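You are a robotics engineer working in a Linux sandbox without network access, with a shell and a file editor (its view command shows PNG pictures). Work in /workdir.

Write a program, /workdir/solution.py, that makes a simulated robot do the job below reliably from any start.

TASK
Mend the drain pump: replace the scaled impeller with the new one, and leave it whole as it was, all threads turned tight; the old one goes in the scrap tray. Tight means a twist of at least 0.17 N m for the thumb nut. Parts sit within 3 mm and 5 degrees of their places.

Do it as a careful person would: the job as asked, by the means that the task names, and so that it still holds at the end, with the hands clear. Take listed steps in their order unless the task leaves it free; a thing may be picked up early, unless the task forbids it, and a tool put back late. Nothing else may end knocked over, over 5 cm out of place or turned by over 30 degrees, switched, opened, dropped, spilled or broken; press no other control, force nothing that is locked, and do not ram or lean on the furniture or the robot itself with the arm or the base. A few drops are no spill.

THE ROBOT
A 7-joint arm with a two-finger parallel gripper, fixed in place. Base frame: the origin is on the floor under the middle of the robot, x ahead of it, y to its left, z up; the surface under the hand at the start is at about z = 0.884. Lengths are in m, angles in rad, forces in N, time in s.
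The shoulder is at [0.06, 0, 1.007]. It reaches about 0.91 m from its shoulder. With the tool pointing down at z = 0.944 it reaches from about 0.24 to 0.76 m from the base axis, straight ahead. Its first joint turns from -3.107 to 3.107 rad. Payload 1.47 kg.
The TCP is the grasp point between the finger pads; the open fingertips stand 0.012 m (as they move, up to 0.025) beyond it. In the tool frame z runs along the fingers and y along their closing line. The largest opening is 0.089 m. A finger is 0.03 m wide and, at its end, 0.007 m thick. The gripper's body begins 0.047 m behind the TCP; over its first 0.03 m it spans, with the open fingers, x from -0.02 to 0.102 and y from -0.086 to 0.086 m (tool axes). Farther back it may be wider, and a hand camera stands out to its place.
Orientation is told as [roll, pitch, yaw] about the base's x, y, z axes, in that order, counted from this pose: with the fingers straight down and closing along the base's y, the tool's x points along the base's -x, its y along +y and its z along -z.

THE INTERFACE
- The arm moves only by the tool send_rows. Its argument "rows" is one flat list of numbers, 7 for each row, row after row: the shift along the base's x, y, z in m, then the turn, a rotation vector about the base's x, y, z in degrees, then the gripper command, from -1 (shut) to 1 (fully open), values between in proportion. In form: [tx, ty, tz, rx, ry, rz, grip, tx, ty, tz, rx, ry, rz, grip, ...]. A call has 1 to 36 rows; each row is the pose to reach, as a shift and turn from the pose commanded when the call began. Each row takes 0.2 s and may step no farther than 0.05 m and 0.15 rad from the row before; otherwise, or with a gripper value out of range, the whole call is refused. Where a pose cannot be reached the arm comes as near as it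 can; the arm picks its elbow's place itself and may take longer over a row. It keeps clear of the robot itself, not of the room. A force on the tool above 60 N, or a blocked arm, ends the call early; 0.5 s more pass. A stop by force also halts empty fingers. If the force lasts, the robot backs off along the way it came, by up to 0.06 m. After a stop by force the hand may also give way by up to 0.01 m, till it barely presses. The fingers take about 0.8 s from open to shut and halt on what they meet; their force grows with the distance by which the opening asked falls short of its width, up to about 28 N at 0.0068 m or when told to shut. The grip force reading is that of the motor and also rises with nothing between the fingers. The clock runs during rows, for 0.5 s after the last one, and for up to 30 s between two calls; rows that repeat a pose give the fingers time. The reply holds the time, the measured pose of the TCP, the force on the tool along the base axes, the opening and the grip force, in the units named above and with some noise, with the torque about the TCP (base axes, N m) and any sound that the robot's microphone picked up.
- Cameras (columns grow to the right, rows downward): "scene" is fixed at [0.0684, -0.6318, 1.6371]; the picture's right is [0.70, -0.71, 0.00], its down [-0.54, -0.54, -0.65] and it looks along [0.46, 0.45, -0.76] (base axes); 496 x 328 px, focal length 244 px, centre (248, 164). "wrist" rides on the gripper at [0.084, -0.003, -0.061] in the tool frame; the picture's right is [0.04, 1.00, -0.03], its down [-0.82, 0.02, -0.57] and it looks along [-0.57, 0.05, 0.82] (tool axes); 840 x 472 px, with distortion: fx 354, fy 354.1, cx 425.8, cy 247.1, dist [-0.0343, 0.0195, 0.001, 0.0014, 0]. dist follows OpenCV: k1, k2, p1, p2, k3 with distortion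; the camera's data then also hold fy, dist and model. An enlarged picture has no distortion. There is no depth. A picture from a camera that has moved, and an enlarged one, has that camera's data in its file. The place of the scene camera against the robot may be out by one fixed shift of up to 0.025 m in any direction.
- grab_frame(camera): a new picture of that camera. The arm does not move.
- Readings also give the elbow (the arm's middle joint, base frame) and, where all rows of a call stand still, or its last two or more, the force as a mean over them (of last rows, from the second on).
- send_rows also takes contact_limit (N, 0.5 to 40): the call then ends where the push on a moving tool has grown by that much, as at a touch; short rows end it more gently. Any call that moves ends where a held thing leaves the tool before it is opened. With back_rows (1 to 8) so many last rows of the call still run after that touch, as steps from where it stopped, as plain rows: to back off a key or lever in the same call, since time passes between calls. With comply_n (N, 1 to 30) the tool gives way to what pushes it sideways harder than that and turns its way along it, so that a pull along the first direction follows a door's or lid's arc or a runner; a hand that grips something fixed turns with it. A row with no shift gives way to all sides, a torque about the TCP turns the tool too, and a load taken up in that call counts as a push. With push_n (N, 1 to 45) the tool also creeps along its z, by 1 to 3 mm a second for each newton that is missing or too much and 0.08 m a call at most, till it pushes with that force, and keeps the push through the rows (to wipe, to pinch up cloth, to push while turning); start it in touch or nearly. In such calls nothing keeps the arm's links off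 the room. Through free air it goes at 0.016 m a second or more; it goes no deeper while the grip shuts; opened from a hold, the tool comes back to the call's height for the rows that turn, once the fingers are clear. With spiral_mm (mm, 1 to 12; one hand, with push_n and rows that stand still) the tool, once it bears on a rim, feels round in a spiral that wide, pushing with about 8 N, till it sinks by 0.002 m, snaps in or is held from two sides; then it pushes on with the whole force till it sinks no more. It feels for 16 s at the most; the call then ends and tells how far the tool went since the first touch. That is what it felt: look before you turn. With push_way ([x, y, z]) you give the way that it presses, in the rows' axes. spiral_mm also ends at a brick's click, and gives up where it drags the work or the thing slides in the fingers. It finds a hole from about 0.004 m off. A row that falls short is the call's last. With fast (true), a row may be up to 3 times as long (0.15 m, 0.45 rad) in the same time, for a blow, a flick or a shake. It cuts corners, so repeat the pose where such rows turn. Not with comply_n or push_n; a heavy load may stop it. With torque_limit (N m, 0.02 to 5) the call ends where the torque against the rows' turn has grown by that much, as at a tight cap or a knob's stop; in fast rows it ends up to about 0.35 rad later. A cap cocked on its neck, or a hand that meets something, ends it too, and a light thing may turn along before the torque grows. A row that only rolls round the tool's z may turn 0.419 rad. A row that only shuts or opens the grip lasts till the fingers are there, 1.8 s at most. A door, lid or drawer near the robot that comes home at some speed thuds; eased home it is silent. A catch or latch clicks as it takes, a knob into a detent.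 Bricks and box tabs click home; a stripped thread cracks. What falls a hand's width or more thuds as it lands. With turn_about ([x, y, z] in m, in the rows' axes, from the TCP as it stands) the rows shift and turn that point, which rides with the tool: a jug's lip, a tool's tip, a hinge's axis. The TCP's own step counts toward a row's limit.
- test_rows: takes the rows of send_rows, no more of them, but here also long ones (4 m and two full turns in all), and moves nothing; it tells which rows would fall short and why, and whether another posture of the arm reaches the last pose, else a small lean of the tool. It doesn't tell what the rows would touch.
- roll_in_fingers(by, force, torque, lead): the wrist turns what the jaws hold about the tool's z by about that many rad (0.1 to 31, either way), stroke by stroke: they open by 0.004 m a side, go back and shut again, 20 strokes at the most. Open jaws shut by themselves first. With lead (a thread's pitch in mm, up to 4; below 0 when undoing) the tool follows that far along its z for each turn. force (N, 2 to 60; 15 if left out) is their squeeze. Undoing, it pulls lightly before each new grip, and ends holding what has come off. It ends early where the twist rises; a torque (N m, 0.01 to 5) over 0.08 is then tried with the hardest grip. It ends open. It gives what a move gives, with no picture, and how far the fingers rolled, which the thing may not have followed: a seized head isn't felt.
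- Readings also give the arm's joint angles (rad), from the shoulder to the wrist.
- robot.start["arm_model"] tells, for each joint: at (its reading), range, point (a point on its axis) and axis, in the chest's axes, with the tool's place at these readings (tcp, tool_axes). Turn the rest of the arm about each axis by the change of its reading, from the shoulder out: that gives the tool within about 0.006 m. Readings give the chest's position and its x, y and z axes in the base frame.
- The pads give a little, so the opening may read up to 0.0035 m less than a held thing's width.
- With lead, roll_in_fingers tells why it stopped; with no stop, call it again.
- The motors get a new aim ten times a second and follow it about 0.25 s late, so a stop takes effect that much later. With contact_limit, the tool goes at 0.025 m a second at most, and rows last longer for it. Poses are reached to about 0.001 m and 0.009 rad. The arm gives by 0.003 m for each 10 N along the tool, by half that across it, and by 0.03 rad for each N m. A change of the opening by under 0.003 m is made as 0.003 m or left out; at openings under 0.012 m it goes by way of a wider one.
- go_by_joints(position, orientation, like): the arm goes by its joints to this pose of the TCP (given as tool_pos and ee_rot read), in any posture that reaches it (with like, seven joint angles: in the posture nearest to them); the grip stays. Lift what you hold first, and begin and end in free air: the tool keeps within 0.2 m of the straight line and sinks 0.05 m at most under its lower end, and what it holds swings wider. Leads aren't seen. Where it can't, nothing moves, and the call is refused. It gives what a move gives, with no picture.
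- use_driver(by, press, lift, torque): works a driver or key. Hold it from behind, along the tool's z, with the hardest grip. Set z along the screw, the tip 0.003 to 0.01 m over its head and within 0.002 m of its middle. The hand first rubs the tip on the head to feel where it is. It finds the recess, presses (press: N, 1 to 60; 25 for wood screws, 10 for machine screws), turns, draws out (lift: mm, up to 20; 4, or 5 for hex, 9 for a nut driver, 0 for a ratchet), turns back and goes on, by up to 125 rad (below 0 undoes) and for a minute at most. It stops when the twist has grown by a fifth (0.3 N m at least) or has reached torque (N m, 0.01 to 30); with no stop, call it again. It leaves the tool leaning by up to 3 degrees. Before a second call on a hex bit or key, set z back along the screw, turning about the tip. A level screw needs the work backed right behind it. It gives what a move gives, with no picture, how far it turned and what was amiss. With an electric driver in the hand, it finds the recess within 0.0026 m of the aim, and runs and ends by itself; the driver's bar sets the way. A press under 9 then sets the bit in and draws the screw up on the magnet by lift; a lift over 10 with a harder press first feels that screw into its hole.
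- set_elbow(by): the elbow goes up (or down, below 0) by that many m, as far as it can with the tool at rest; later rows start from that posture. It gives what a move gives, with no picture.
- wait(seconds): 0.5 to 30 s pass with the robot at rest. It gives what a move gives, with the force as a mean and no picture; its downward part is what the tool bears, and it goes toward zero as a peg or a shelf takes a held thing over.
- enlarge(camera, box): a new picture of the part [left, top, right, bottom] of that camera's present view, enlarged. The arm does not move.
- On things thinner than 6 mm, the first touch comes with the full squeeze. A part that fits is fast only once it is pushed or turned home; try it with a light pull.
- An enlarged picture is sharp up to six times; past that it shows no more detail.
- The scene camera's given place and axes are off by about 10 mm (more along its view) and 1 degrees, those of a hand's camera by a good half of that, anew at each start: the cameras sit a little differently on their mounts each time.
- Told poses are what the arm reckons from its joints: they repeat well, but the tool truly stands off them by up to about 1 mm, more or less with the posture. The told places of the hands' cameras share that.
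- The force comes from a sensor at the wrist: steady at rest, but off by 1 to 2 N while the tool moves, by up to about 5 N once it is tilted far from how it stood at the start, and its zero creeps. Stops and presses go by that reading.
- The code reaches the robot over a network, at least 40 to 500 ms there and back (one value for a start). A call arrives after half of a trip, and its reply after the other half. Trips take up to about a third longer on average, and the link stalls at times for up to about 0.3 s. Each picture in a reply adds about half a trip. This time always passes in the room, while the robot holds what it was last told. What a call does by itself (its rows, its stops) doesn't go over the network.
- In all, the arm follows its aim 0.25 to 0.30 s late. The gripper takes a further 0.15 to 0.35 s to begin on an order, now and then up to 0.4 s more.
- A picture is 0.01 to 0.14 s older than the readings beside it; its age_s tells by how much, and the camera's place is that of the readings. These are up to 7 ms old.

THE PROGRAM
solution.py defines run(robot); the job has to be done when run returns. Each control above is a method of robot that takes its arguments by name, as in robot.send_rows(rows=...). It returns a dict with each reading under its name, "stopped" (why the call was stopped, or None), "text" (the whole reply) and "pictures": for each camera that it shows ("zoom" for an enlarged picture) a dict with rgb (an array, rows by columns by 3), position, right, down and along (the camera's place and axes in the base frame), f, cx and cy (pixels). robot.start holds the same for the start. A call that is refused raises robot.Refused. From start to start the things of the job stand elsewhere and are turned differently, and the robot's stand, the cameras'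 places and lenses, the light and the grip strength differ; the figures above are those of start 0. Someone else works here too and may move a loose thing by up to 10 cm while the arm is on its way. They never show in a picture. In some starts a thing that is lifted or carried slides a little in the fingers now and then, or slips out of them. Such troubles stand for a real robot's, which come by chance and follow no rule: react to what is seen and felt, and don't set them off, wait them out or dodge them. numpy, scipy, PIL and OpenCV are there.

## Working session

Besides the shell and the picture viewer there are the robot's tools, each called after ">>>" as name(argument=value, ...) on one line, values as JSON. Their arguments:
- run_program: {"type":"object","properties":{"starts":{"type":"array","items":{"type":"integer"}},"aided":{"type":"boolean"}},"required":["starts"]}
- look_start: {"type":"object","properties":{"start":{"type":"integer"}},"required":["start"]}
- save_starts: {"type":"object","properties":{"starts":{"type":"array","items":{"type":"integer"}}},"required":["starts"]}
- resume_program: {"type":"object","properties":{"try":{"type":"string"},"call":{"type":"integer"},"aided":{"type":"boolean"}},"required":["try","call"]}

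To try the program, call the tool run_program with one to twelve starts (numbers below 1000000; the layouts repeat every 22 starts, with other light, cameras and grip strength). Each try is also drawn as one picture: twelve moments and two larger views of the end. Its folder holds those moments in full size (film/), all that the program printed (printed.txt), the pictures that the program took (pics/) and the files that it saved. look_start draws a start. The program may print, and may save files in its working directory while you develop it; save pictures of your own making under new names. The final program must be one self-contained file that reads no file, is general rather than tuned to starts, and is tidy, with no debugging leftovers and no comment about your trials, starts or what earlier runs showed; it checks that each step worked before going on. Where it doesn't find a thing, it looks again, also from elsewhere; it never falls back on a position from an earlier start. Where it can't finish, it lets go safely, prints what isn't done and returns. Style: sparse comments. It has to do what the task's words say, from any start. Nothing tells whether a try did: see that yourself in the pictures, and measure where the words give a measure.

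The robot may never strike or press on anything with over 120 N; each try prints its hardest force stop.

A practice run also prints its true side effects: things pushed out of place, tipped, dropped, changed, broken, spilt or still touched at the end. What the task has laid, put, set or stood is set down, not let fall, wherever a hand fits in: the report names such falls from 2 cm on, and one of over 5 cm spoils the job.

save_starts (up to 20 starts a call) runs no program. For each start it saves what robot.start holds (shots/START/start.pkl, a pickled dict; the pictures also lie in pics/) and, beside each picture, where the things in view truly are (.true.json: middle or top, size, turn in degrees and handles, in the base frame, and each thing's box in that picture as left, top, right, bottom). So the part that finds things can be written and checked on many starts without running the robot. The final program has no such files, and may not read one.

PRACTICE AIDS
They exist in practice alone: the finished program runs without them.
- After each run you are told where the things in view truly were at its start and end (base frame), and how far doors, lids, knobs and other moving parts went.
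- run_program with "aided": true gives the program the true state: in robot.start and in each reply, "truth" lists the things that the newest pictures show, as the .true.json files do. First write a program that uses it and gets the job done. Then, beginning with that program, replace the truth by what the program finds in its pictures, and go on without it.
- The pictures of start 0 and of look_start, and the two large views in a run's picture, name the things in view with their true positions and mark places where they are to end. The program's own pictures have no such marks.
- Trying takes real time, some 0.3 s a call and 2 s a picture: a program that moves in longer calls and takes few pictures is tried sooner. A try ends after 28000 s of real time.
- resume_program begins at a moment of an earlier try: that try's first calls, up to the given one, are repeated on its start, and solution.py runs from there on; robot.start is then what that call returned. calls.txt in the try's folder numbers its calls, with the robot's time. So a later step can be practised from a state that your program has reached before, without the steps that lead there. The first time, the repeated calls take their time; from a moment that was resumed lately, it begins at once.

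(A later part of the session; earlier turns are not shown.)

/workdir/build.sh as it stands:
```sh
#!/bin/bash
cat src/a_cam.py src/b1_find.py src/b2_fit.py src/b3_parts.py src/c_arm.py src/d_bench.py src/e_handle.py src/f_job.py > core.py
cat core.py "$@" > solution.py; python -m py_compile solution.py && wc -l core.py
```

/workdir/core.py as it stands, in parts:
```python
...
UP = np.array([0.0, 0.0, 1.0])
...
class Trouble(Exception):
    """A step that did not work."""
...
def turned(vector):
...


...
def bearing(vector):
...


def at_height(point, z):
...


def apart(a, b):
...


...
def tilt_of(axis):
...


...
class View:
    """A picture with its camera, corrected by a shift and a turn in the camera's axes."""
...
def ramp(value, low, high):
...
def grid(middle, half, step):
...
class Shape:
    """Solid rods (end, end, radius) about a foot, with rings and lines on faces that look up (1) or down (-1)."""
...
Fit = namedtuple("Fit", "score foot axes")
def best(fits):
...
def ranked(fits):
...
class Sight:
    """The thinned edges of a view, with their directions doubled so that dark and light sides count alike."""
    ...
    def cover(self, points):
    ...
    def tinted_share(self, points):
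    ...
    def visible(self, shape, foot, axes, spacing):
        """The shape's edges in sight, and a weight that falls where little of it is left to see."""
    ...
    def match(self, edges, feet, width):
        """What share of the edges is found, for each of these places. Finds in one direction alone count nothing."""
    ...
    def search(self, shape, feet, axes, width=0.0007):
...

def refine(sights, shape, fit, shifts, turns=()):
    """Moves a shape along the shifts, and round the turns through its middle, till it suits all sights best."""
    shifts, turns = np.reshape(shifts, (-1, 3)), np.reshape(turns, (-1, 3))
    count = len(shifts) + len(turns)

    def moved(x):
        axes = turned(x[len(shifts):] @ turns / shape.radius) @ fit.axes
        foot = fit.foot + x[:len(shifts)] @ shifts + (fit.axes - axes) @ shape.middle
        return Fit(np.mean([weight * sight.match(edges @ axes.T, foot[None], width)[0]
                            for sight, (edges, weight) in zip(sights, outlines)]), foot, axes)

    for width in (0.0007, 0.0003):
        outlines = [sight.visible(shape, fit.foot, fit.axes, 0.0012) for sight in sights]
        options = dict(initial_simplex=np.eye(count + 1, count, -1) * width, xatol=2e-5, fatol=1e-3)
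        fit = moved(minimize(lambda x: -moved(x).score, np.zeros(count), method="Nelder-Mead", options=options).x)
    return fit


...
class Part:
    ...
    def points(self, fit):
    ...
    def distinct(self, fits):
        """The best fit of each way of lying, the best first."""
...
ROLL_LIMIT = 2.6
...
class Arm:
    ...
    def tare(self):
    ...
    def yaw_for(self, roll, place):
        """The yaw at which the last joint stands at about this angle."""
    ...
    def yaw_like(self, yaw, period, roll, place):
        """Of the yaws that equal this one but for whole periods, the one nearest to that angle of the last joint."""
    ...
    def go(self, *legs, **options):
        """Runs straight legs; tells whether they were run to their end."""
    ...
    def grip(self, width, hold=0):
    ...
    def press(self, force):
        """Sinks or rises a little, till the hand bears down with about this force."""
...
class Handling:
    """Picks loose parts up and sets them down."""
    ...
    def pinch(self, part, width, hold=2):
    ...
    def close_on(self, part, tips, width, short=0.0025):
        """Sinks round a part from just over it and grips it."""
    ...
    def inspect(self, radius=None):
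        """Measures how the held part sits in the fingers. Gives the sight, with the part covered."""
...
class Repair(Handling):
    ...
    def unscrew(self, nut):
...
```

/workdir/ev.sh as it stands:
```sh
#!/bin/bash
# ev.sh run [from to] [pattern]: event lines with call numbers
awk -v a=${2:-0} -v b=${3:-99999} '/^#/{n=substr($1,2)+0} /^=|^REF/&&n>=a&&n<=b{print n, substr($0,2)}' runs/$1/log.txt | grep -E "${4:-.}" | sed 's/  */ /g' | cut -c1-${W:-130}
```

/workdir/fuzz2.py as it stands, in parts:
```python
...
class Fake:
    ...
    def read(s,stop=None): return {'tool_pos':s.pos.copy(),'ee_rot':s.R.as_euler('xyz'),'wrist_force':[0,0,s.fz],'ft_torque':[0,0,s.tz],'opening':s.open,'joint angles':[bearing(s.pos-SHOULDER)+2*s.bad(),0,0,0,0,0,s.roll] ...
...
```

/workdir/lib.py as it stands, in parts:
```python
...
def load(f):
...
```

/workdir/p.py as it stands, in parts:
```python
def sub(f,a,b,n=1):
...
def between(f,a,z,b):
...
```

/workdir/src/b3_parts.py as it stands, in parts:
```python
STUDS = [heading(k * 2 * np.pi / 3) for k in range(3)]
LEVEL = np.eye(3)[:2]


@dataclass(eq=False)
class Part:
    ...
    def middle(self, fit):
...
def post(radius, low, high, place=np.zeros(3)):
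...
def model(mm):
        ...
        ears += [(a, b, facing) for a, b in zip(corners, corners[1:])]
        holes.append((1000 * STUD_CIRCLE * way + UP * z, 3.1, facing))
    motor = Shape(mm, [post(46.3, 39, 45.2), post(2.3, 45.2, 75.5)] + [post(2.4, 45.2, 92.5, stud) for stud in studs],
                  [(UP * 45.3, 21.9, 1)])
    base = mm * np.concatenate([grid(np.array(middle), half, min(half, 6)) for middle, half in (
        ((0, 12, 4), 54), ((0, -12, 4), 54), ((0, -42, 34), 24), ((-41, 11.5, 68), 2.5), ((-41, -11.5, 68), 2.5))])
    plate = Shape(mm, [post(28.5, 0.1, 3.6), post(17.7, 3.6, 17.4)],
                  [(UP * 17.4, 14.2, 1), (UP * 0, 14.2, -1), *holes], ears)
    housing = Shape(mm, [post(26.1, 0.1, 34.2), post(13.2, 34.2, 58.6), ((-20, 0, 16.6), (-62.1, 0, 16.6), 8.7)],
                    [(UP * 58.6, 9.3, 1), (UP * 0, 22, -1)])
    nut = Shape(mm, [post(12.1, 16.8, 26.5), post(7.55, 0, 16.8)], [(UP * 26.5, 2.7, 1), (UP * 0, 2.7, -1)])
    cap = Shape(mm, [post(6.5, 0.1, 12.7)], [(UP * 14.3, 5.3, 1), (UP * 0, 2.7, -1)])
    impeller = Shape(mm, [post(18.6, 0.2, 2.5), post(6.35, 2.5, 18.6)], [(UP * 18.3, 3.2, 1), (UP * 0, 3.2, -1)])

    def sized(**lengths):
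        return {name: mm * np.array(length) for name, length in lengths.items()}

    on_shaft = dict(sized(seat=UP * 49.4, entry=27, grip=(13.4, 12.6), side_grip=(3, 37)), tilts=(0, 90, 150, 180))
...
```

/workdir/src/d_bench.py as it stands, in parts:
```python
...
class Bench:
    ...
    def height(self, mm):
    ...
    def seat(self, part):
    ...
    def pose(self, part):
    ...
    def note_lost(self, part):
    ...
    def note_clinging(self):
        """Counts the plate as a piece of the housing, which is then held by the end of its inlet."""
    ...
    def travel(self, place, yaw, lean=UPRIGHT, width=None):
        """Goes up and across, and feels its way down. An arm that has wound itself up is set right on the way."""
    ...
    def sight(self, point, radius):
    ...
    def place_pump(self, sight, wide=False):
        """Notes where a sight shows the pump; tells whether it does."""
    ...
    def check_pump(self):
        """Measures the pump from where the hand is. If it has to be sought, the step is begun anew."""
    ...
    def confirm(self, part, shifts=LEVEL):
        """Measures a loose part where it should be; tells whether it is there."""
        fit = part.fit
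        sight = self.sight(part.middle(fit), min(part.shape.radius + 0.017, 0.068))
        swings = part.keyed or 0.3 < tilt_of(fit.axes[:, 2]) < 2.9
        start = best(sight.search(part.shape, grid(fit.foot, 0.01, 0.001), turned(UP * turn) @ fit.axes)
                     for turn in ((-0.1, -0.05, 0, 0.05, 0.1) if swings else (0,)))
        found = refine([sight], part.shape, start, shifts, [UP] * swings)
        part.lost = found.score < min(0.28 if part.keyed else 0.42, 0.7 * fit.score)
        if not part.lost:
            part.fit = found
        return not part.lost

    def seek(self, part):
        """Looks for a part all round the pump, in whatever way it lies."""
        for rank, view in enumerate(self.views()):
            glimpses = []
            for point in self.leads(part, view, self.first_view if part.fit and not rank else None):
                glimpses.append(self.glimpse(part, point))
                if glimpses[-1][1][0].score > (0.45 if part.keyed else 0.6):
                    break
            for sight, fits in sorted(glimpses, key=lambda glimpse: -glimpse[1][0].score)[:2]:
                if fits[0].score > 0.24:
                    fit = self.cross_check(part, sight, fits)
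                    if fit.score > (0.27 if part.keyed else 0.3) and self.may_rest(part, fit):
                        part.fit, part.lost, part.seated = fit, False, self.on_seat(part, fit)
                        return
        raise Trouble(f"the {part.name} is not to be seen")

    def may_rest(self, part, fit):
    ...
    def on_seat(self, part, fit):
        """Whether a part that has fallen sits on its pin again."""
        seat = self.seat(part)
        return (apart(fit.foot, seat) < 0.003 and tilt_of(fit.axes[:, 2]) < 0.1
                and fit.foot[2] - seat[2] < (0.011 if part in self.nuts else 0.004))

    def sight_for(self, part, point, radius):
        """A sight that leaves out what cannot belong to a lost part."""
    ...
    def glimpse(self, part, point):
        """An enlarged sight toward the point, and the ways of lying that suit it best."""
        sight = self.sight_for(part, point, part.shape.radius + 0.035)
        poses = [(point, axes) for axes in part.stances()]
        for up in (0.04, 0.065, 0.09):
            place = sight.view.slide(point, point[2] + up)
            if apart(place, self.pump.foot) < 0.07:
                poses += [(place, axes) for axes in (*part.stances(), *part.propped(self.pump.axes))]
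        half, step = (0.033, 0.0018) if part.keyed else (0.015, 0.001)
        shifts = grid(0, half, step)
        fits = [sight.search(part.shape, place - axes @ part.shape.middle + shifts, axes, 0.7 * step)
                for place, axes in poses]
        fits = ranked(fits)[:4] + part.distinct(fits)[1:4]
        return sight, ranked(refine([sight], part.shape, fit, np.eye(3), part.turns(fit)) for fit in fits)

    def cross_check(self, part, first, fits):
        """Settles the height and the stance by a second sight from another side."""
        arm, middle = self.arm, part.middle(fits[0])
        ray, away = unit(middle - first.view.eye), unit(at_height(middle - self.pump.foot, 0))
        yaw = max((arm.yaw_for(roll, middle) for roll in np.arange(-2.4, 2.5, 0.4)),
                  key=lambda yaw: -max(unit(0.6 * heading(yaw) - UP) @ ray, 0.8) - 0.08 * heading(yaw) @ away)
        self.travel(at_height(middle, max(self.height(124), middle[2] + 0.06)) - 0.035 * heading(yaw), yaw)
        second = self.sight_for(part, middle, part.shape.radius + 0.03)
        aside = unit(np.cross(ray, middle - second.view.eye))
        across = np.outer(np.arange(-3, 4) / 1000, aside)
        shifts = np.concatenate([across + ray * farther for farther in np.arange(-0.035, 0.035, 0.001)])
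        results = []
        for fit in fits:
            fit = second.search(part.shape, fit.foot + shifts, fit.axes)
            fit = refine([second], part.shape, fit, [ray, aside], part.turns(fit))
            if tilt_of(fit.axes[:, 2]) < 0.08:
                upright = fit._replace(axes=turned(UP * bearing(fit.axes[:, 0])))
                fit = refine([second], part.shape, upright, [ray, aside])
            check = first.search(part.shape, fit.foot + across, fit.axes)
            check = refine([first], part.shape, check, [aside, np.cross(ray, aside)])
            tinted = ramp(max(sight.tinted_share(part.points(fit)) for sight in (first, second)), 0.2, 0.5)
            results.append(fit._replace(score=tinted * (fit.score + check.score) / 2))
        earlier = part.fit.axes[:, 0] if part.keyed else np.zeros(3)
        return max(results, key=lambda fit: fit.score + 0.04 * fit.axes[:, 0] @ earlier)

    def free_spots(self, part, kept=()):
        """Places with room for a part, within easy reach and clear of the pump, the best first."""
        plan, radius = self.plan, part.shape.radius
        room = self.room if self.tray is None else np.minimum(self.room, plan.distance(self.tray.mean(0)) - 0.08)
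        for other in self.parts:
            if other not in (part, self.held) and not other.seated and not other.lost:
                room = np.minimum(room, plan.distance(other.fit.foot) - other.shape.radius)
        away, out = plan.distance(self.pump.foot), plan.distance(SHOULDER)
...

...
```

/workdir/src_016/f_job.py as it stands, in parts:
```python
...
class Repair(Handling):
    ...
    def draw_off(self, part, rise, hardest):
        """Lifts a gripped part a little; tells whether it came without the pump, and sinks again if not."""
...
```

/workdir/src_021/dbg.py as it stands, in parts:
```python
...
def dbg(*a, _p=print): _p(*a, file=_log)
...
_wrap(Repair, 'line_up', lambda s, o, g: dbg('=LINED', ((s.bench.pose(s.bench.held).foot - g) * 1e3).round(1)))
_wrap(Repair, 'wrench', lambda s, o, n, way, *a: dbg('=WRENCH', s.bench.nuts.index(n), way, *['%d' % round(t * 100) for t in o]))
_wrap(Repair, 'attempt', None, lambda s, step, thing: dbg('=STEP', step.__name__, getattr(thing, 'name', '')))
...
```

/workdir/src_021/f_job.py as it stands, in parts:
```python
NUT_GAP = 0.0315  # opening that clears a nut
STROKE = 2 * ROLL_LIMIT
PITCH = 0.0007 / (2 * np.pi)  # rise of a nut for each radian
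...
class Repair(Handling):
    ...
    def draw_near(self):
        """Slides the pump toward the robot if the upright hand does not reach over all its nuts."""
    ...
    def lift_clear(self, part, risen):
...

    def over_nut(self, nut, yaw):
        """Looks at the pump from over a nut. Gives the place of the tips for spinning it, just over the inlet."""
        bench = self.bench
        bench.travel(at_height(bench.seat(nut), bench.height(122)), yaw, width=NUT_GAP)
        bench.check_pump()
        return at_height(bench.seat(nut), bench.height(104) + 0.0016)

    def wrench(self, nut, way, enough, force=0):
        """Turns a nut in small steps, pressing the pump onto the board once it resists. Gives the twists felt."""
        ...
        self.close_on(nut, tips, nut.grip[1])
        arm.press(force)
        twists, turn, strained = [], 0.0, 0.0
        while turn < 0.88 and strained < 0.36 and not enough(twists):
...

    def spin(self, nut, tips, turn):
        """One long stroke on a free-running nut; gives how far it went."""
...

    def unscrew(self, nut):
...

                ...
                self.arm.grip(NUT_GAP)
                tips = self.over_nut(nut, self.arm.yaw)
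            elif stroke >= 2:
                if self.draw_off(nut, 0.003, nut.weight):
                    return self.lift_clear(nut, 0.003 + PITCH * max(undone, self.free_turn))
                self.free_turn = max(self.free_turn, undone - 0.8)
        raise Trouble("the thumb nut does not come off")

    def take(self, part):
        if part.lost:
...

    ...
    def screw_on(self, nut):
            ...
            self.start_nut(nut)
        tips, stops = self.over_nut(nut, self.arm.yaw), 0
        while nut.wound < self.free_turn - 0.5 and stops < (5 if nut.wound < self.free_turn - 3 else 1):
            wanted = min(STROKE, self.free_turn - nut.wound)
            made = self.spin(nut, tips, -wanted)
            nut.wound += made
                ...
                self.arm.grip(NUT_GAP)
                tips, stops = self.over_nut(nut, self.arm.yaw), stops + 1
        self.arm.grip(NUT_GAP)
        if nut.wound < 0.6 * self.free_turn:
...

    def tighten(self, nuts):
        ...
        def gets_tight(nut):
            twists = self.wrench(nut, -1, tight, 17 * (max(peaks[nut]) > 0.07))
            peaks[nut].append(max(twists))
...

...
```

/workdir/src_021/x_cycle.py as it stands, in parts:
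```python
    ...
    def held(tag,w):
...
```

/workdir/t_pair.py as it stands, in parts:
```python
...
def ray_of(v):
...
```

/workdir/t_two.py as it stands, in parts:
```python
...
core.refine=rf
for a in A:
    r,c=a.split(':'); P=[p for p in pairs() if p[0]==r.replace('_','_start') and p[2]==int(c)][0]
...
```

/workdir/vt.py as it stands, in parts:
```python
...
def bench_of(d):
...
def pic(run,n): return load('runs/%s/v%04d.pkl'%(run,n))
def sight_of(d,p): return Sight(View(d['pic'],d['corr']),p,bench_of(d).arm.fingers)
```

```bash
cd /workdir && sed -i 's/^for a in A:/_r=core.refine\ndef rf(S,sh,fit,*a):\n    o=_r(S,sh,fit,*a); print("   ",f(fit),"->",f(o),(1e3*o.foot).round(1)); return o\ncore.refine=rf\nfor a in A:/' t_two.py && python t_two.py 016_56:855 | tail -24 | cut -c1-120; python - <<'EOF'
import pickle
print([x['fit'][1] for x in pickle.load(open('/workdir/r_old.pkl','rb')) if x['run']=='016_start56' and x['c']==855])
EOF
cat r_n2.txt; python t_cmp.py r_old.pkl r_n2.pkl WRONG
```

```text
    0.35 z150/89 x59 -> 0.31 z152/89 x62 [ 429.6 -289.6  914.8]
    0.32 z156/89 x65 -> 0.32 z153/89 x63 [ 442.3 -264.7  916.2]
    0.31 z-30/90 x59 -> 0.23 z-27/93 x60 [ 379.3 -246.2  912.4]
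    0.29 z150/90 x-120 -> 0.29 z153/89 x-116 [ 429.  -291.   911.2]
    0.31 z-30/90 x59 -> 0.23 z-27/93 x60 [ 379.3 -246.2  912.4]
    0.29 z150/90 x-120 -> 0.29 z153/89 x-116 [ 429.  -291.   911.2]
    0.21 z-30/89 x-120 -> 0.20 z-29/89 x-120 [ 351.4 -274.6  915.6]
refined ['0.32 z153/89 x63', '0.31 z152/89 x62', '0.29 z153/89 x-116', '0.29 z153/89 x-116', '0.23 z-27/93 x60', '0.23 z
    0.08 z153/89 x63 -> 0.08 z151/92 x61 [ 444.6 -254.4  944.4]
    0.10 z151/92 x61 -> 0.07 z151/92 x61 [ 444.6 -256.4  945. ]
    0.11 z152/89 x62 -> 0.13 z152/93 x64 [ 428.5 -291.   910.4]
    0.25 z152/93 x64 -> 0.18 z152/93 x64 [ 429.3 -293.5  911.1]
    0.12 z153/89 x-116 -> 0.09 z148/98 x-124 [ 427.3 -293.4  913.4]
    0.15 z148/98 x-124 -> 0.10 z148/98 x-124 [ 428.9 -296.6  914.1]
    0.12 z153/89 x-116 -> 0.09 z148/98 x-124 [ 427.3 -293.4  913.4]
    0.15 z148/98 x-124 -> 0.10 z148/98 x-124 [ 428.9 -296.6  914.1]
    0.23 z-27/93 x60 -> 0.26 z-25/94 x63 [ 377.8 -250.3  904.7]
    0.17 z-25/94 x63 -> 0.16 z-25/94 x63 [ 375.7 -248.   904.3]
    0.23 z-27/93 x60 -> 0.26 z-25/94 x63 [ 377.8 -250.3  904.7]
    0.17 z-25/94 x63 -> 0.16 z-25/94 x63 [ 375.7 -248.   904.3]
    0.10 z-29/89 x-120 -> 0.09 z-33/88 x-123 [ 348.8 -276.6  894.4]
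    0.06 z-33/88 x-123 -> 0.07 z-33/88 x-123 [ 351.8 -280.3  895.1]
0.21 z-25/94 x63
old ['0.48 z153/89 x63']
[array([ 0.40490942, -0.26391062,  0.90830798])]
325 108 417.9374885559082
{'hit': 42, 'WRONG': 6, 'miss': 13, 'none': 47} t 3.3 err 1.27 0.2
    clamp pla 1 [0.42 0.42 0.42] wrong []
    new impel 9 [0.66 0.68 0.71] wrong []
    pump hous 5 [0.35 0.37 0.44] wrong [0.28]
    scaled im 0 [0. 0. 0.] wrong [0.36, 0.49, 0.53, 0.61]
    shaft cap 5 [0.62 0.62 0.68] wrong [0.35]
    thumb nut 22 [0.31 0.39 0.58] wrong []
{'hit': 45, 'WRONG': 5, 'miss': 8, 'none': 50} t 3.9 err 1.12 0.8
    clamp pla 1 [0.37 0.37 0.37] wrong []
    new impel 9 [0.67 0.68 0.72] wrong []
    pump hous 5 [0.35 0.37 0.4 ] wrong []
    scaled im 1 [0.42 0.42 0.42] wrong [0.38, 0.45, 0.47, 0.58]
    shaft cap 5 [0.68 0.7  0.77] wrong [0.34]
    thumb nut 24 [0.31 0.4  0.57] wrong []
016_53 436 443 shaft  none 0.25 None -> WRONG 0.34 None [-27   6  50]
021_127 686 693 scaled WRONG 0.49 None -> WRONG 0.45 None [ 1 75 16]
021_127 732 734 scaled WRONG 0.61 None -> WRONG 0.38 None [ 2 75 17]
021_127 780 788 scaled WRONG 0.53 None -> WRONG 0.47 None [ 1 75 16]
021_130 264 266 scaled none 0.43 d15 a175 t0 -> WRONG 0.58 d11 a179 t0 [ -26 -131   -4]
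```

```bash
cd /workdir && python - <<'EOF'
from p import *
sub('d_bench.py','''        fits = ranked(fits)[:4] + part.distinct(fits)[1:4]
''','''        fits = {id(fit): fit for fit in ranked(fits)[:3] + part.distinct(fits)[:5]}.values()
''')
sub('d_bench.py','''                    if fit.score > (0.27 if part.keyed else 0.3) and self.may_rest(part, fit):
''','''                    if fit.score > (0.27 if part.keyed else 0.3):
''')
between('d_bench.py','''        results = []
        for fit in fits:
''','''    def free_spots''','''
        def settled(fit):
            fit = second.search(part.shape, fit.foot + shifts, fit.axes)
            fit = refine([second], part.shape, fit, [ray, aside], part.turns(fit))
            if tilt_of(fit.axes[:, 2]) < 0.08:
                upright = fit._replace(axes=turned(UP * bearing(fit.axes[:, 0])))
                fit = refine([second], part.shape, upright, [ray, aside])
            check = first.search(part.shape, fit.foot + across, fit.axes)
            check = refine([first], part.shape, check, [aside, np.cross(ray, aside)])
            tinted = ramp(max(sight.tinted_share(part.points(fit)) for sight in (first, second)), 0.2, 0.5)
            return fit._replace(score=self.may_rest(part, fit) * tinted * (fit.score + check.score) / 2)

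        def evidence(fit):
            unturned = fit.axes[:, 0] @ part.fit.axes[:, 0] if part.keyed else 0.0
            return (fit.score + 0.04 * unturned - 0.2) * len(second.visible(part.shape, fit.foot, fit.axes, 0.002)[0])

        return max(map(settled, fits), key=evidence)

''')
# refine takes one sight only now
import re
for f in ('d_bench.py','e_handle.py','f_job.py'):
    s=open('src/'+f).read(); s=re.sub(r'refine\(\[(\w+)\]',r'refine(\1',s); open('src/'+f,'w').write(s)
between('b2_fit.py','def refine(',None,'''def refine(sight, shape, fit, shifts, turns=()):
    """Moves a shape along the shifts, and round the turns through its middle, till it suits the sight best."""
    shifts, turns = np.reshape(shifts, (-1, 3)), np.reshape(turns, (-1, 3))
    count = len(shifts) + len(turns)

    def moved(x):
        axes = turned(x[len(shifts):] @ turns / shape.radius) @ fit.axes
        foot = fit.foot + x[:len(shifts)] @ shifts + (fit.axes - axes) @ shape.middle
        return Fit(weight * sight.match(edges @ axes.T, foot[None], width)[0], foot, axes)

    for width in (0.0007, 0.0003):
        edges, weight = sight.visible(shape, fit.foot, fit.axes, 0.0012)
        options = dict(initial_simplex=np.eye(count + 1, count, -1) * width, xatol=2e-5, fatol=1e-3)
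        fit = moved(minimize(lambda x: -moved(x).score, np.zeros(count), method="Nelder-Mead", options=options).x)
    return fit
''')
EOF
grep -n "refine(\[" src/[a-f]*.py; ./build.sh; cp core.py core_new.py; (python t_pair.py core_new r_n1.pkl 2 1 > r_n1.txt 2>&1 &); timeout 570 python t_pair.py core_new r_n2.pkl 4 0; python t_cmp.py r_old.pkl r_n2.pkl WRONG
```

```text
1766 core.py
325 82 317.1739628314972
{'hit': 32, 'WRONG': 5, 'miss': 8, 'none': 37} t 3.2 err 1.94 0.2
    clamp pla 4 [0.38 0.41 0.47] wrong []
    new impel 8 [0.45 0.53 0.68] wrong []
    pump hous 3 [0.4  0.41 0.45] wrong []
    scaled im 1 [0.42 0.42 0.42] wrong [0.41, 0.44, 0.53]
    shaft cap 5 [0.55 0.57 0.62] wrong [0.35]
    thumb nut 11 [0.31 0.36 0.45] wrong [0.51]
{'hit': 36, 'WRONG': 2, 'miss': 4, 'none': 40} t 3.9 err 1.10 0.2
    clamp pla 4 [0.48 0.48 0.49] wrong []
    new impel 10 [0.64 0.67 0.71] wrong []
    pump hous 2 [0.39 0.4  0.42] wrong []
    scaled im 2 [0.52 0.53 0.55] wrong [0.52]
    shaft cap 5 [0.51 0.6  0.77] wrong [0.4]
    thumb nut 13 [0.31 0.34 0.48] wrong []
016_53 363 370 shaft  none 0.26 None -> WRONG 0.40 None [-28   9  52]
021_127 780 788 scaled WRONG 0.53 None -> WRONG 0.52 None [ 1 75 16]
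```

```bash
cd /workdir && cat > t_reg.py <<'EOF'
# regression of pump / hold / confirm fits on stored pictures
import sys
from t_pair import *
R={}
for f in sorted(glob.glob('runs/021_*/log.txt')+glob.glob('runs/018_*/log.txt')):
    run=f.split('/')[1]
    L=[l.split() for l in open(f) if l[0]=='#' and ' enlarge ' in l]
    for kind,step in (('check_pump',9),('inspect',4),('confirm',4)):
        for l in [l for l in L if l[2].startswith(kind)][::step][:8]:
            n=int(l[0][1:]); d=pic(run,n); b=bench_of(d)
            if len(d['info']['parts'])==7: continue
            v=View(d['pic'],d['corr']); b.sight=lambda point,radius: Sight(v,point,b.arm.fingers)
            if kind=='check_pump': b.place_pump(b.sight(at_height(b.pump.foot,b.height(80)),0)); fit=b.pump
            elif kind=='inspect':
                h=Handling(b); h.gripped=b.arm.opening; s=h.inspect(0.05); fit=b.pose(b.held); kind2=b.held.name
            else:
                P=[p for p in b.parts if p.fit and not p.seated]; r=ray_of(v)
                p=min(P,key=lambda p:np.linalg.norm(np.cross(p.middle(p.fit)-v.eye,r))); ok=b.confirm(p); fit=p.fit._replace(score=p.fit.score*ok)
            R[run,n]=(kind,tuple(fit))
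pickle.dump(R,open(sys.argv[2],'wb'))
EOF
python t_reg.py core_old g_old.pkl & python t_reg.py core_new g_new.pkl; wait; python - <<'EOF'
import pickle,numpy as np
A,B=(pickle.load(open('/workdir/g_%s.pkl'%k,'rb')) for k in ('old','new'))
for kind in ('check_pump','inspect','confirm'):
    K=[k for k in A if A[k][0]==kind]
    d=np.array([np.linalg.norm(A[k][1][1]-B[k][1][1])*1e3 for k in K]); s=np.array([B[k][1][0]-A[k][1][0] for k in K])
    print(kind,len(K),'shift',np.percentile(d,[50,90,100]).round(2),'score',np.percentile(s,[0,10,50,90,100]).round(3))
    print('  ',[(k,round(float(x),1),round(float(A[k][1][0]),2),round(float(B[k][1][0]),2)) for k,x in zip(K,d) if x>0.6])
EOF
cat r_n1.txt; python t_cmp.py r_old.pkl r_n1.pkl WRONG
```

```text
check_pump 58 shift [0.01 0.02 0.03] score [-0.008 -0.005 -0.001  0.001  0.002]
   []
inspect 77 shift [0.04 0.1  4.36] score [-0.031 -0.008  0.     0.007  0.013]
   [(('021_start125', 653), 1.2, 0.71, 0.68), (('021_start125', 710), 4.4, 0.69, 0.7)]
confirm 64 shift [0.   0.02 1.72] score [-0.622 -0.003  0.     0.004  0.022]
   [(('021_start127', 832), 1.7, 0.62, 0.0)]
325 162 686.4562730789185
{'hit': 60, 'WRONG': 9, 'miss': 21, 'none': 72} t 3.7 err 2.02 0.2
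    clamp pla 8 [0.3  0.37 0.42] wrong [0.35]
    new impel 13 [0.54 0.62 0.7 ] wrong []
    pump hous 9 [0.34 0.34 0.37] wrong [0.29]
    scaled im 0 [0. 0. 0.] wrong [0.49, 0.56, 0.61, 0.63]
    shaft cap 2 [0.75 0.75 0.78] wrong [0.33, 0.42]
    thumb nut 28 [0.3  0.38 0.56] wrong [0.34]
{'hit': 62, 'WRONG': 5, 'miss': 16, 'none': 79} t 4.2 err 1.14 0.6
    clamp pla 7 [0.3  0.34 0.48] wrong []
    new impel 15 [0.62 0.64 0.71] wrong []
    pump hous 9 [0.34 0.35 0.4 ] wrong []
    scaled im 1 [0.55 0.55 0.55] wrong [0.38, 0.45]
    shaft cap 2 [0.77 0.78 0.8 ] wrong [0.34, 0.41, 0.43]
    thumb nut 28 [0.31 0.39 0.56] wrong []
016_53 325 332 shaft  WRONG 0.33 None -> WRONG 0.34 None [-28   9  53]
016_53 343 352 shaft  WRONG 0.42 None -> WRONG 0.43 None [-28   8  53]
016_53 436 443 shaft  none 0.25 None -> WRONG 0.41 None [-29   9  54]
021_127 686 693 scaled WRONG 0.49 None -> WRONG 0.45 None [ 1 75 16]
021_127 732 734 scaled WRONG 0.61 None -> WRONG 0.38 None [ 2 75 17]
```

```bash
cd /workdir && cat > t_out.py <<'EOF'
import sys; sys.argv=['x','core']
from t_pair import *
for f in sorted(glob.glob('runs/021_*/log.txt')+glob.glob('runs/01[568]_*/log.txt')):
    run=f.split('/')[1]; step=''
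    for l in open(f):
        if l.startswith('=STEP'): step=l
        if l[0]=='#' and 'enlarge refit' in l and 'housing' in step:
            n=int(l.split()[0][1:]); d=pic(run,n); b=bench_of(d)
            o=Shape(b.mm,[((-27,0,16.6),(-62.1,0,16.6),8.7)])
            s=sight_of(d,b.seat(b.housing))
            print(run[:3],run[9:],n,['%.2f'%max(s.search(o,grid(b.seat(b.housing),0.001,0.0005),b.pump.axes@turned(UP*(t+e))).score for e in np.arange(-.06,.061,.015)) for t in (0,2.094,-2.094)],end=' | ')
EOF
python t_out.py; echo; for r in 018 021; do cat runs/${r}_*/log.txt | grep -c "spin<unscrew.*torque_limit"; cat runs/${r}_*/log.txt | grep "spin<unscrew.*torque_limit" | grep -c stopped; done; ./ev.sh 021_start125 705 716
```

```text
015 39 346 ['0.35', '0.00', '0.00'] | 015 45 457 ['0.14', '0.00', '0.00'] | 015 46 378 ['0.36', '0.00', '0.00'] | 015 47 358 ['0.28', '0.00', '0.00'] | 015 48 380 ['0.41', '0.00', '0.00'] | 015 49 382 ['0.44', '0.00', '0.00'] | 015 72 393 ['0.14', '0.00', '0.00'] | 016 56 905 ['0.43', '0.00', '0.01'] | 016 59 432 ['0.34', '0.00', '0.00'] | 018 107 357 ['0.32', '0.00', '0.00'] | 018 113 383 ['0.44', '0.00', '0.00'] | 018 121 408 ['0.48', '0.00', '0.01'] | 018 122 428 ['0.48', '0.00', '0.00'] | 018 123 359 ['0.42', '0.00', '0.00'] | 018 51 373 ['0.51', '0.00', '0.00'] | 021 109 494 ['0.44', '0.00', '0.00'] | 021 124 516 ['0.35', '0.00', '0.00'] | 021 125 493 ['0.37', '0.00', '0.00'] | 021 126 413 ['0.19', '0.00', '0.00'] | 021 130 420 ['0.28', '0.00', '0.00'] | 021 131 473 ['0.32', '0.00', '0.00'] | 021 132 580 ['0.06', '0.00', '0.24'] | 
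165
0
201
2
710 HOLD thumb nut 0.72 [-23.4 0.4 13.6] y4.9 t133.0
714 RELEASE thumb nut from seat [-127.8 101.8 -94.9] push 3.1
```

```bash
cd /workdir && cat > t_out.py <<'EOF'
import sys; sys.argv=['x','core']
from t_pair import *
for tag in ('refit','confirm<pick'):
  print(tag)
  for f in sorted(glob.glob('runs/021_*/log.txt')+glob.glob('runs/01[568]_*/log.txt')):
    run=f.split('/')[1]; step=''
    for l in open(f):
        if l.startswith('=STEP'): step=l
        if l[0]=='#' and 'enlarge '+tag in l and 'housing' in step:
            n=int(l.split()[0][1:]); d=pic(run,n); b=bench_of(d); p=b.housing
            if len(d['info']['parts'])==7: b.note_clinging()
            o=Shape(b.mm,[((-27,0,16.6),(-62.1,0,16.6),8.7)])
            s=sight_of(d,p.middle(b.pose(p))); b.sight=lambda *a:s
            if tag!='refit' and not b.confirm(p): continue
            fit=b.pose(p); T=np.arange(-3.15,3.14,0.015); t0=time.time()
            S=np.array([s.search(o,grid(fit.foot,0.001,0.0005),fit.axes@turned(UP*t)).score for t in T]); near=abs(T)<0.2
            print(run[:3],run[9:],n,'%.2f/%.2f(%d)'%(S[near].max(),S[~near].max(),np.degrees(T[~near][S[~near].argmax()])),end=' | ')
print(time.time()-t0)
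EOF
python t_out.py
```

```text
refit
015 39 346 0.36/0.20(85) | 015 45 457 0.13/0.28(89) | 015 46 378 0.37/0.25(85) | 015 47 358 0.28/0.30(86) | 015 48 380 0.40/0.27(-60) | 015 49 382 0.44/0.28(-62) | 015 72 393 0.14/0.29(-61) | 016 56 905 0.45/0.28(-65) | 016 59 432 0.35/0.16(-65) | 018 107 357 0.33/0.20(-55) | 018 113 383 0.46/0.27(87) | 018 121 408 0.50/0.16(-73) | 018 122 428 0.49/0.28(86) | 018 123 359 0.43/0.15(-66) | 018 51 373 0.53/0.26(-71) | 021 109 494 0.45/0.31(-61) | 021 124 516 0.36/0.15(64) | 021 125 493 0.38/0.17(87) | 021 126 413 0.20/0.30(-61) | 021 130 420 0.28/0.26(-61) | 021 131 473 0.32/0.23(54) | 021 132 580 0.05/0.25(-61) | confirm<pick
015 39 326 0.23/0.23(-60) | 015 44 199 0.43/0.25(-170) | 015 44 225 0.47/0.27(-170) | 015 44 267 0.43/0.25(-72) | 015 44 309 0.38/0.23(-73) | 015 44 351 0.38/0.24(-73) | 015 44 378 0.38/0.23(-71) | 015 44 404 0.34/0.26(-73) | 015 45 421 0.07/0.22(72) | 015 45 440 0.03/0.21(72) | 015 46 362 0.29/0.21(71) | 015 47 338 0.22/0.23(-58) | 015 48 361 0.11/0.31(-60) | 015 49 361 0.13/0.10(-74) | 015 72 375 0.24/0.18(-59) | 016 56 798 0.06/0.20(113) | 016 56 857 0.41/0.18(24) | 016 56 871 0.19/0.10(171) | 016 56 886 0.27/0.15(-51) | 016 59 412 0.33/0.12(-52) | 018 107 337 0.14/0.09(-52) | 018 113 364 0.37/0.10(-68) | 018 121 387 0.50/0.13(24) | 018 122 391 0.42/0.13(-62) | 018 122 410 0.44/0.20(-60) | 018 123 339 0.11/0.15(-63) | 018 51 352 0.16/0.13(-69) | 021 109 472 0.19/0.29(-61) | 021 124 314 0.42/0.17(46) | 021 124 496 0.31/0.11(-47) | 021 125 294 0.08/0.53(112) | 021 125 471 0.43/0.09(22) | 021 126 370 0.14/0.16(72) | 021 126 391 0.16/0.17(72) | 021 130 402 0.32/0.19(167) | 021 131 453 0.30/0.20(56) | 021 132 544 0.24/0.28(-60) | 021 132 562 0.00/0.29(-62) | 0.22188782691955566
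```

```bash
cd /workdir && python - <<'EOF'
s=open('t_out.py').read()
s=s.replace("t0=time.time()\n","t0=time.time(); P=p.points(fit); s.cover(P[np.linalg.norm(p.shape.points[:,:2],axis=1)<0.031])\n")
open('t_out.py','w').write(s)
EOF
python t_out.py; ./ev.sh 021_start125 270 320 "DROP|TROUBLE|CROSS|HOLD|CONFIRM|GLIMPSE"
```

```text
refit
015 39 346 0.82/0.29(85) | 015 45 457 0.45/0.41(89) | 015 46 378 0.81/0.31(-61) | 015 47 358 0.59/0.39(86) | 015 48 380 0.87/0.34(85) | 015 49 382 0.85/0.28(-62) | 015 72 393 0.28/0.39(85) | 016 56 905 0.78/0.30(84) | 016 59 432 0.72/0.25(-33) | 018 107 357 0.65/0.39(-49) | 018 113 383 0.83/0.37(87) | 018 121 408 0.87/0.25(-29) | 018 122 428 0.83/0.39(85) | 018 123 359 0.86/0.24(-19) | 018 51 373 0.84/0.30(84) | 021 109 494 0.91/0.37(-62) | 021 124 516 0.72/0.16(12) | 021 125 493 0.76/0.24(87) | 021 126 413 0.41/0.28(-62) | 021 130 420 0.63/0.24(86) | 021 131 473 0.66/0.19(14) | 021 132 580 0.17/0.71(-115) | confirm<pick
015 39 326 0.58/0.17(-58) | 015 44 199 0.88/0.31(23) | 015 44 225 0.91/0.37(24) | 015 44 267 0.80/0.32(23) | 015 44 309 0.69/0.37(24) | 015 44 351 0.66/0.35(62) | 015 44 378 0.65/0.37(23) | 015 44 404 0.73/0.33(24) | 015 45 421 0.41/0.13(-60) | 015 45 440 0.38/0.14(-60) | 015 46 362 0.69/0.34(-18) | 015 47 338 0.56/0.14(44) | 015 48 361 0.27/0.20(-61) | 015 49 361 0.17/0.10(42) | 015 72 375 0.56/0.16(43) | 016 56 798 0.30/0.30(112) | 016 56 857 0.62/0.31(-103) | 016 56 871 0.31/0.19(134) | 016 56 886 0.30/0.22(-103) | 016 59 412 0.66/0.10(-80) | 018 107 337 0.20/0.09(23) | 018 113 364 0.70/0.10(21) | 018 121 387 0.81/0.22(-29) | 018 122 391 0.80/0.28(-20) | 018 122 410 0.77/0.30(-18) | 018 123 339 0.11/0.09(28) | 018 51 352 0.15/0.09(28) | 021 109 472 0.37/0.32(-61) | 021 124 314 0.82/0.20(-82) | 021 124 496 0.61/0.13(-23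) | 021 125 294 0.06/0.72(112) | 021 125 471 0.86/0.11(23) | 021 126 370 0.30/0.11(42) | 021 126 391 0.36/0.12(43) | 021 130 402 0.71/0.15(-60) | 021 131 453 0.59/0.17(14) | 021 132 544 0.52/0.14(-58) | 021 132 562 0.00/0.51(-114) | 0.22907686233520508
277 HOLD pump hous 0.57 [0.1 -0.2 44.4] y-60.2 t180.0
277 DROP pump housing at [-64 11 150]
278 TROUBLE the hand was stopped on its way (the held thing left the tool)
284 GLIMPSE pump hous 0.43 [572.8 52.0 906.2] y-43.0 t90.2
285 GLIMPSE pump hous 0.20 [623.9 -87.1 905.2] y70.6 t77.7
286 GLIMPSE pump hous 0.09 [465.5 -177.5 925.1] y-141.7 t94.6
287 GLIMPSE pump hous 0.13 [652.5 -115.8 979.8] y-31.8 t27.2
288 GLIMPSE pump hous 0.15 [333.8 91.3 908.6] y-31.3 t88.7
289 GLIMPSE pump hous 0.06 [511.6 12.1 916.4] y-133.2 t88.1
291 CROSS pump hous 0.40 [573.1 51.3 905.3] y135.8 t89.2 at [-161 108 16] true d[0 1 18] t90
294 CONFIRM pump hous True 0.43 [573.6 51.9 905.3] y136.2 t89.2 floor 16.2
300 HOLD pump hous 0.48 [-60.0 0.8 16.0] y97.5 t110.8
309 CONFIRM pump hous True 0.32 [427.2 -3.0 880.4] y-172.4 t0.0 floor -8.7
320 HOLD shaft cap 0.54 [-1.2 0.4 4.8] y-60.1 t179.5
```

```bash
cd /workdir && python - <<'EOF'
from p import *
sub('b3_parts.py','''LEVEL = np.eye(3)[:2]
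''','''LEVEL = np.eye(3)[:2]
OUTLET = (-20, 0, 16.6), (-62.1, 0, 16.6), 8.7
''')
sub('b3_parts.py','post(13.2, 34.2, 58.6), ((-20, 0, 16.6), (-62.1, 0, 16.6), 8.7)],\n                    [','post(13.2, 34.2, 58.6), OUTLET], [')
sub('d_bench.py','''        if not part.lost:
            part.fit = found
        return not part.lost
''','''        if not part.lost:
            part.fit = self.by_outlet(part, sight, found)
        return part.fit is found

    def by_outlet(self, part, sight, fit):
        """Turns a fit of the housing round its axis if the outlet plainly shows elsewhere."""
        if part is not self.housing:
            return fit
        sight.cover(part.points(fit)[np.linalg.norm(part.shape.points[:, :2], axis=1) < 0.031])
        outlet, feet = Shape(self.mm, [OUTLET]), grid(fit.foot, 0.001, 0.0005)
        fits = [sight.search(outlet, feet, fit.axes @ turned(UP * turn)) for turn in np.arange(0, 2 * np.pi, 0.015)]
        here = best(other for other in fits if other.axes[:, 0] @ fit.axes[:, 0] > 0.98)
        return fit._replace(axes=best(fits).axes) if best(fits).score > max(0.45, 2 * here.score) else fit
''')
sub('d_bench.py','''        return (apart(fit.foot, seat) < 0.003 and tilt_of(fit.axes[:, 2]) < 0.1
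                and fit.foot[2] - seat[2] < (0.011 if part in self.nuts else 0.004))
''','''        return (apart(fit.foot, seat) < 0.003 and tilt_of(fit.axes[:, 2]) < 0.1
                and fit.foot[2] - seat[2] < (0.011 if part in self.nuts else 0.004)
                and (part is not self.housing or fit.axes[:, 0] @ self.pump.axes[:, 0] > 0.98))
''')
sub('f_job.py','''        fit = refine(sight, part.shape, start, LEVEL)
        if fit.score < 0.24 or apart(fit.foot, bench.seat(part)) > 0.0016:
            bench.note_lost(part)
''','''        fit = bench.by_outlet(part, sight, refine(sight, part.shape, start, LEVEL))
        if fit.score < 0.24 or apart(fit.foot, bench.seat(part)) > 0.0016 or not bench.on_seat(part, fit):
            part.fit, part.seated, part.lost = fit, False, True
''')
between('f_job.py','''    def wrench(self''','''        arm.press(force)
        twists''','''    def grip_nut(self, nut, way):
        """Grips a nut by its whole head, with room for a short stroke that way."""
        bench, arm = self.bench, self.arm
        yaw = arm.yaw_like(bearing(bench.seat(nut) - bench.pump.foot), np.pi, 0, bench.seat(nut)) - way * 0.45
        self.over_nut(nut, yaw)
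        tips = at_height(bench.seat(nut), bench.height(101.5))
        arm.go(dict(to=tips + UP * 0.014, hold=2))
        arm.tare()
        self.close_on(nut, tips, nut.grip[1])

    def wrench(self, way, enough, force=0):
        """Turns the nut in small steps, pressing the pump onto the board once it resists. Gives the twists felt."""
        arm = self.arm
''')
between('f_job.py','''    def over_nut(self''','''    def grip_nut''','''    def over_nut(self, nut, yaw):
        self.bench.travel(at_height(self.bench.seat(nut), self.bench.height(122)), yaw, width=NUT_GAP)
        self.bench.check_pump()

''')
between('f_job.py','''    def spin(self''','''    def take(self''','''    def spin(self, nut, turn):
        """One long stroke on a free-running nut, with the tips just over the inlet; gives how far it went."""
        arm, tips = self.arm, at_height(self.bench.seat(nut), self.bench.height(104) + 0.0016)
        yaw = arm.yaw_for(np.sign(turn) * ROLL_LIMIT, tips)
        arm.go(dict(width=NUT_GAP, hold=1), dict(to=tips), dict(yaw=yaw), fast=True)
        arm.tare()
        self.pinch(nut, nut.grip[1], 0)
        arm.go(dict(to=tips + UP * turn * 0.0001, yaw=yaw + turn), fast=True, torque_limit=0.13)
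        return abs(arm.yaw - yaw)

    def comes_off(self, nut):
        """Tries the gripped nut with a light pull, and lifts it away if it is off the thread."""
        off = self.draw_off(nut, 0.003, nut.weight)
        if off:
            self.lift_clear(nut, 0.0033 + PITCH * self.free_turn)
        return off

    def unscrew(self, nut):
        def loose(twists):
            return len(twists) >= 4 and max(twists[-4:]) < 0.1

        self.draw_near()
        undone = 0.0
        for _ in range(8):
            self.grip_nut(nut, 1)
            if self.comes_off(nut):
                return
            running = loose(self.wrench(1, loose))
            while running and undone < 18 * STROKE:
                made = self.spin(nut, STROKE)
                undone, running = undone + made, made > STROKE - 0.1
                if running and self.comes_off(nut):
                    return
                self.free_turn = max(self.free_turn, undone - 0.8)
            self.arm.grip(NUT_GAP)
        raise Trouble("the thumb nut does not come off")

''')
sub('f_job.py','''        tips, stops = self.over_nut(nut, self.arm.yaw), 0
''','''        self.over_nut(nut, self.arm.yaw)
        stops = 0
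''')
sub('f_job.py','made = self.spin(nut, tips, -wanted)','made = self.spin(nut, -wanted)')
sub('f_job.py','''self.draw_off(nut, 0.003, nut.weight):
                self.lift_clear(nut, 0.003 + PITCH * self.free_turn)
''','''self.comes_off(nut):
''')
sub('f_job.py','''                tips, stops = self.over_nut(nut, self.arm.yaw), stops + 1
''','''                self.over_nut(nut, self.arm.yaw)
                stops += 1
''')
sub('f_job.py','''            twists = self.wrench(nut, -1, tight,''','''            self.grip_nut(nut, -1)
            twists = self.wrench(-1, tight,''')
sub('dbg.py',"lambda s, o, n, way, *a: dbg('=WRENCH', s.bench.nuts.index(n), way,","lambda s, o, way, *a: dbg('=WRENCH', np.argmin([apart(s.bench.seat(n), s.arm.tip) for n in s.bench.nuts]), way,")
EOF
./build.sh; sed -i 's/o=Shape(b.mm,.*/o=Shape(b.mm,[OUTLET])/' t_out.py; cat > t_out2.py <<'EOF'
import sys; sys.argv=['x','core']
from t_pair import *
k=0
for tag in ('refit','confirm'):
  for f in sorted(glob.glob('runs/021_*/log.txt')+glob.glob('runs/01[568]_*/log.txt')):
    run=f.split('/')[1]; step=''
    for l in open(f):
        if l.startswith('=STEP'): step=l
        if l[0]=='#' and 'enlarge '+tag in l and 'housing' in step:
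            n=int(l.split()[0][1:]); d=pic(run,n); b=bench_of(d); p=b.housing
            if len(d['info']['parts'])==7: b.note_clinging()
            s=sight_of(d,p.middle(b.pose(p))); b.sight=lambda *a:s; f0=b.pose(p); k+=1
            if tag=='refit': fit=b.by_outlet(p,s,f0)
            else: b.confirm(p); fit=p.fit
            t=np.degrees(bearing(f0.axes.T@fit.axes[:,0]))
            if abs(t)>10: print(tag,run,n,int(t))
print(k)
EOF
python t_out2.py; python fuzz.py 8 2>&1 | tail -12
```

```text
1787 core.py
refit 021_start132 580 -115
confirm 021_start125 294 112
confirm 021_start125 309 112
confirm 021_start132 562 -113
96
  File "/workdir/core.py", line 1100, in cross_check
    return max(map(settled, fits), key=evidence)
  File "/workdir/core.py", line 1093, in settled
    tinted = ramp(max(sight.tinted_share(part.points(fit)) for sight in (first, second)), 0.2, 0.5)
                  ~~~^^^^^^^^^^^^^^^^^^^^^^^^^^^^^^^^^^^^^^^^^^^^^^^^^^^^^^^^^^^^^^^^^^^
  File "/workdir/core.py", line 1093, in <genexpr>
    tinted = ramp(max(sight.tinted_share(part.points(fit)) for sight in (first, second)), 0.2, 0.5)
                      ~~~~~~~~~~~~~~~~~~^^^^^^^^^^^^^^^^^^
  File "/workdir/core.py", line 409, in tinted_share
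    return self.tinted[tuple(pixels[self.view.shows(pixels)].astype(int).T[::-1])].sum() / len(points)
           ^^^^^^^^^^^
AttributeError("'FS' object has no attribute 'tinted'")
```

```bash
cd /workdir && grep -n "class FS" -A12 fuzz.py | cut -c1-170; grep -n "refine" fuzz.py fuzz2.py | cut -c1-200
```

```text
41:class FS(Sight):
42-    def __init__(s,view,middle,covers=()): s.view=view; s.hidden=np.zeros((472,840),np.uint8); s.pixel=.0003
43-    def search(s,shape,feet,axes,width=0): return Fit(R.rng.random()*(1 if R.tumble else 0)+1-tilt_of(axes[:,2]),feet.mean(0),axes)
44-    def sift(s,tint,known): return s
45-Part.propped=lambda s,a:[turned([0.3,0.2,0])@a]
46-def frefine(sights,shape,fit,shifts,turns=()):
47-    w=who(); b=R.rep and R.rep.bench; R.tumble=R.bad(5)
48-    if 'place_pump' in w: fit=b.pump
49-    if 'inspect' in w and not R.bad(2): fit=b.pose(b.held)
50-    if 'confirm' in w: fit=sys._getframe(1).f_locals['fit']
51-    return fit._replace(score=.1 if R.bad() else .65)
52-core.Sight=FS; core.refine=frefine
53-b0=bench_of(D); shift=np.zeros(3)
fuzz.py:46:def frefine(sights,shape,fit,shifts,turns=()):
fuzz.py:52:core.Sight=FS; core.refine=frefine
fuzz2.py:47:def frefine(sights,shape,fit,shifts,turns=()):
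fuzz2.py:53:core.Sight=FS; core.refine=frefine
```

```bash
cd /workdir && sed -i 's/^    def sift(s,tint,known): return s/&\n    def tinted_share(s,points): return 1.0/' fuzz.py fuzz2.py && timeout 400 python fuzz.py 10 2>&1 | tail -12 | cut -c1-160; sed -i 's/^SEED, CHANCE, SHORT = .*/SEED, CHANCE, SHORT = 2, 0.3, True/' src/x_drop.py; ./build.sh src/dbg.py src/x_drop.py; timeout 150 python fuzz2.py 2 2>&1 | tail -3 | cut -c1-160; grep -c CRASH log.txt
```

```text
331 calls The pump is mended.

(0, 'The pump is mended.') 3
(0.01, 'The pump is mended.') 3
(0.03, 'The pump is mended.') 2
(0.06, 'Giving up: the thumb nut finds no footing') 1
(0.06, 'The pump is mended.') 1
[('go get_to travel insert', 6), ('go get_to travel pick', 6), ('go pick take fetch', 5), ('go line_up insert start_nut', 3), ('go flower insert start_nut', 3)]
1787 core.py
(0, 'done') 1
(0.01, 'done') 1
[]
0
```

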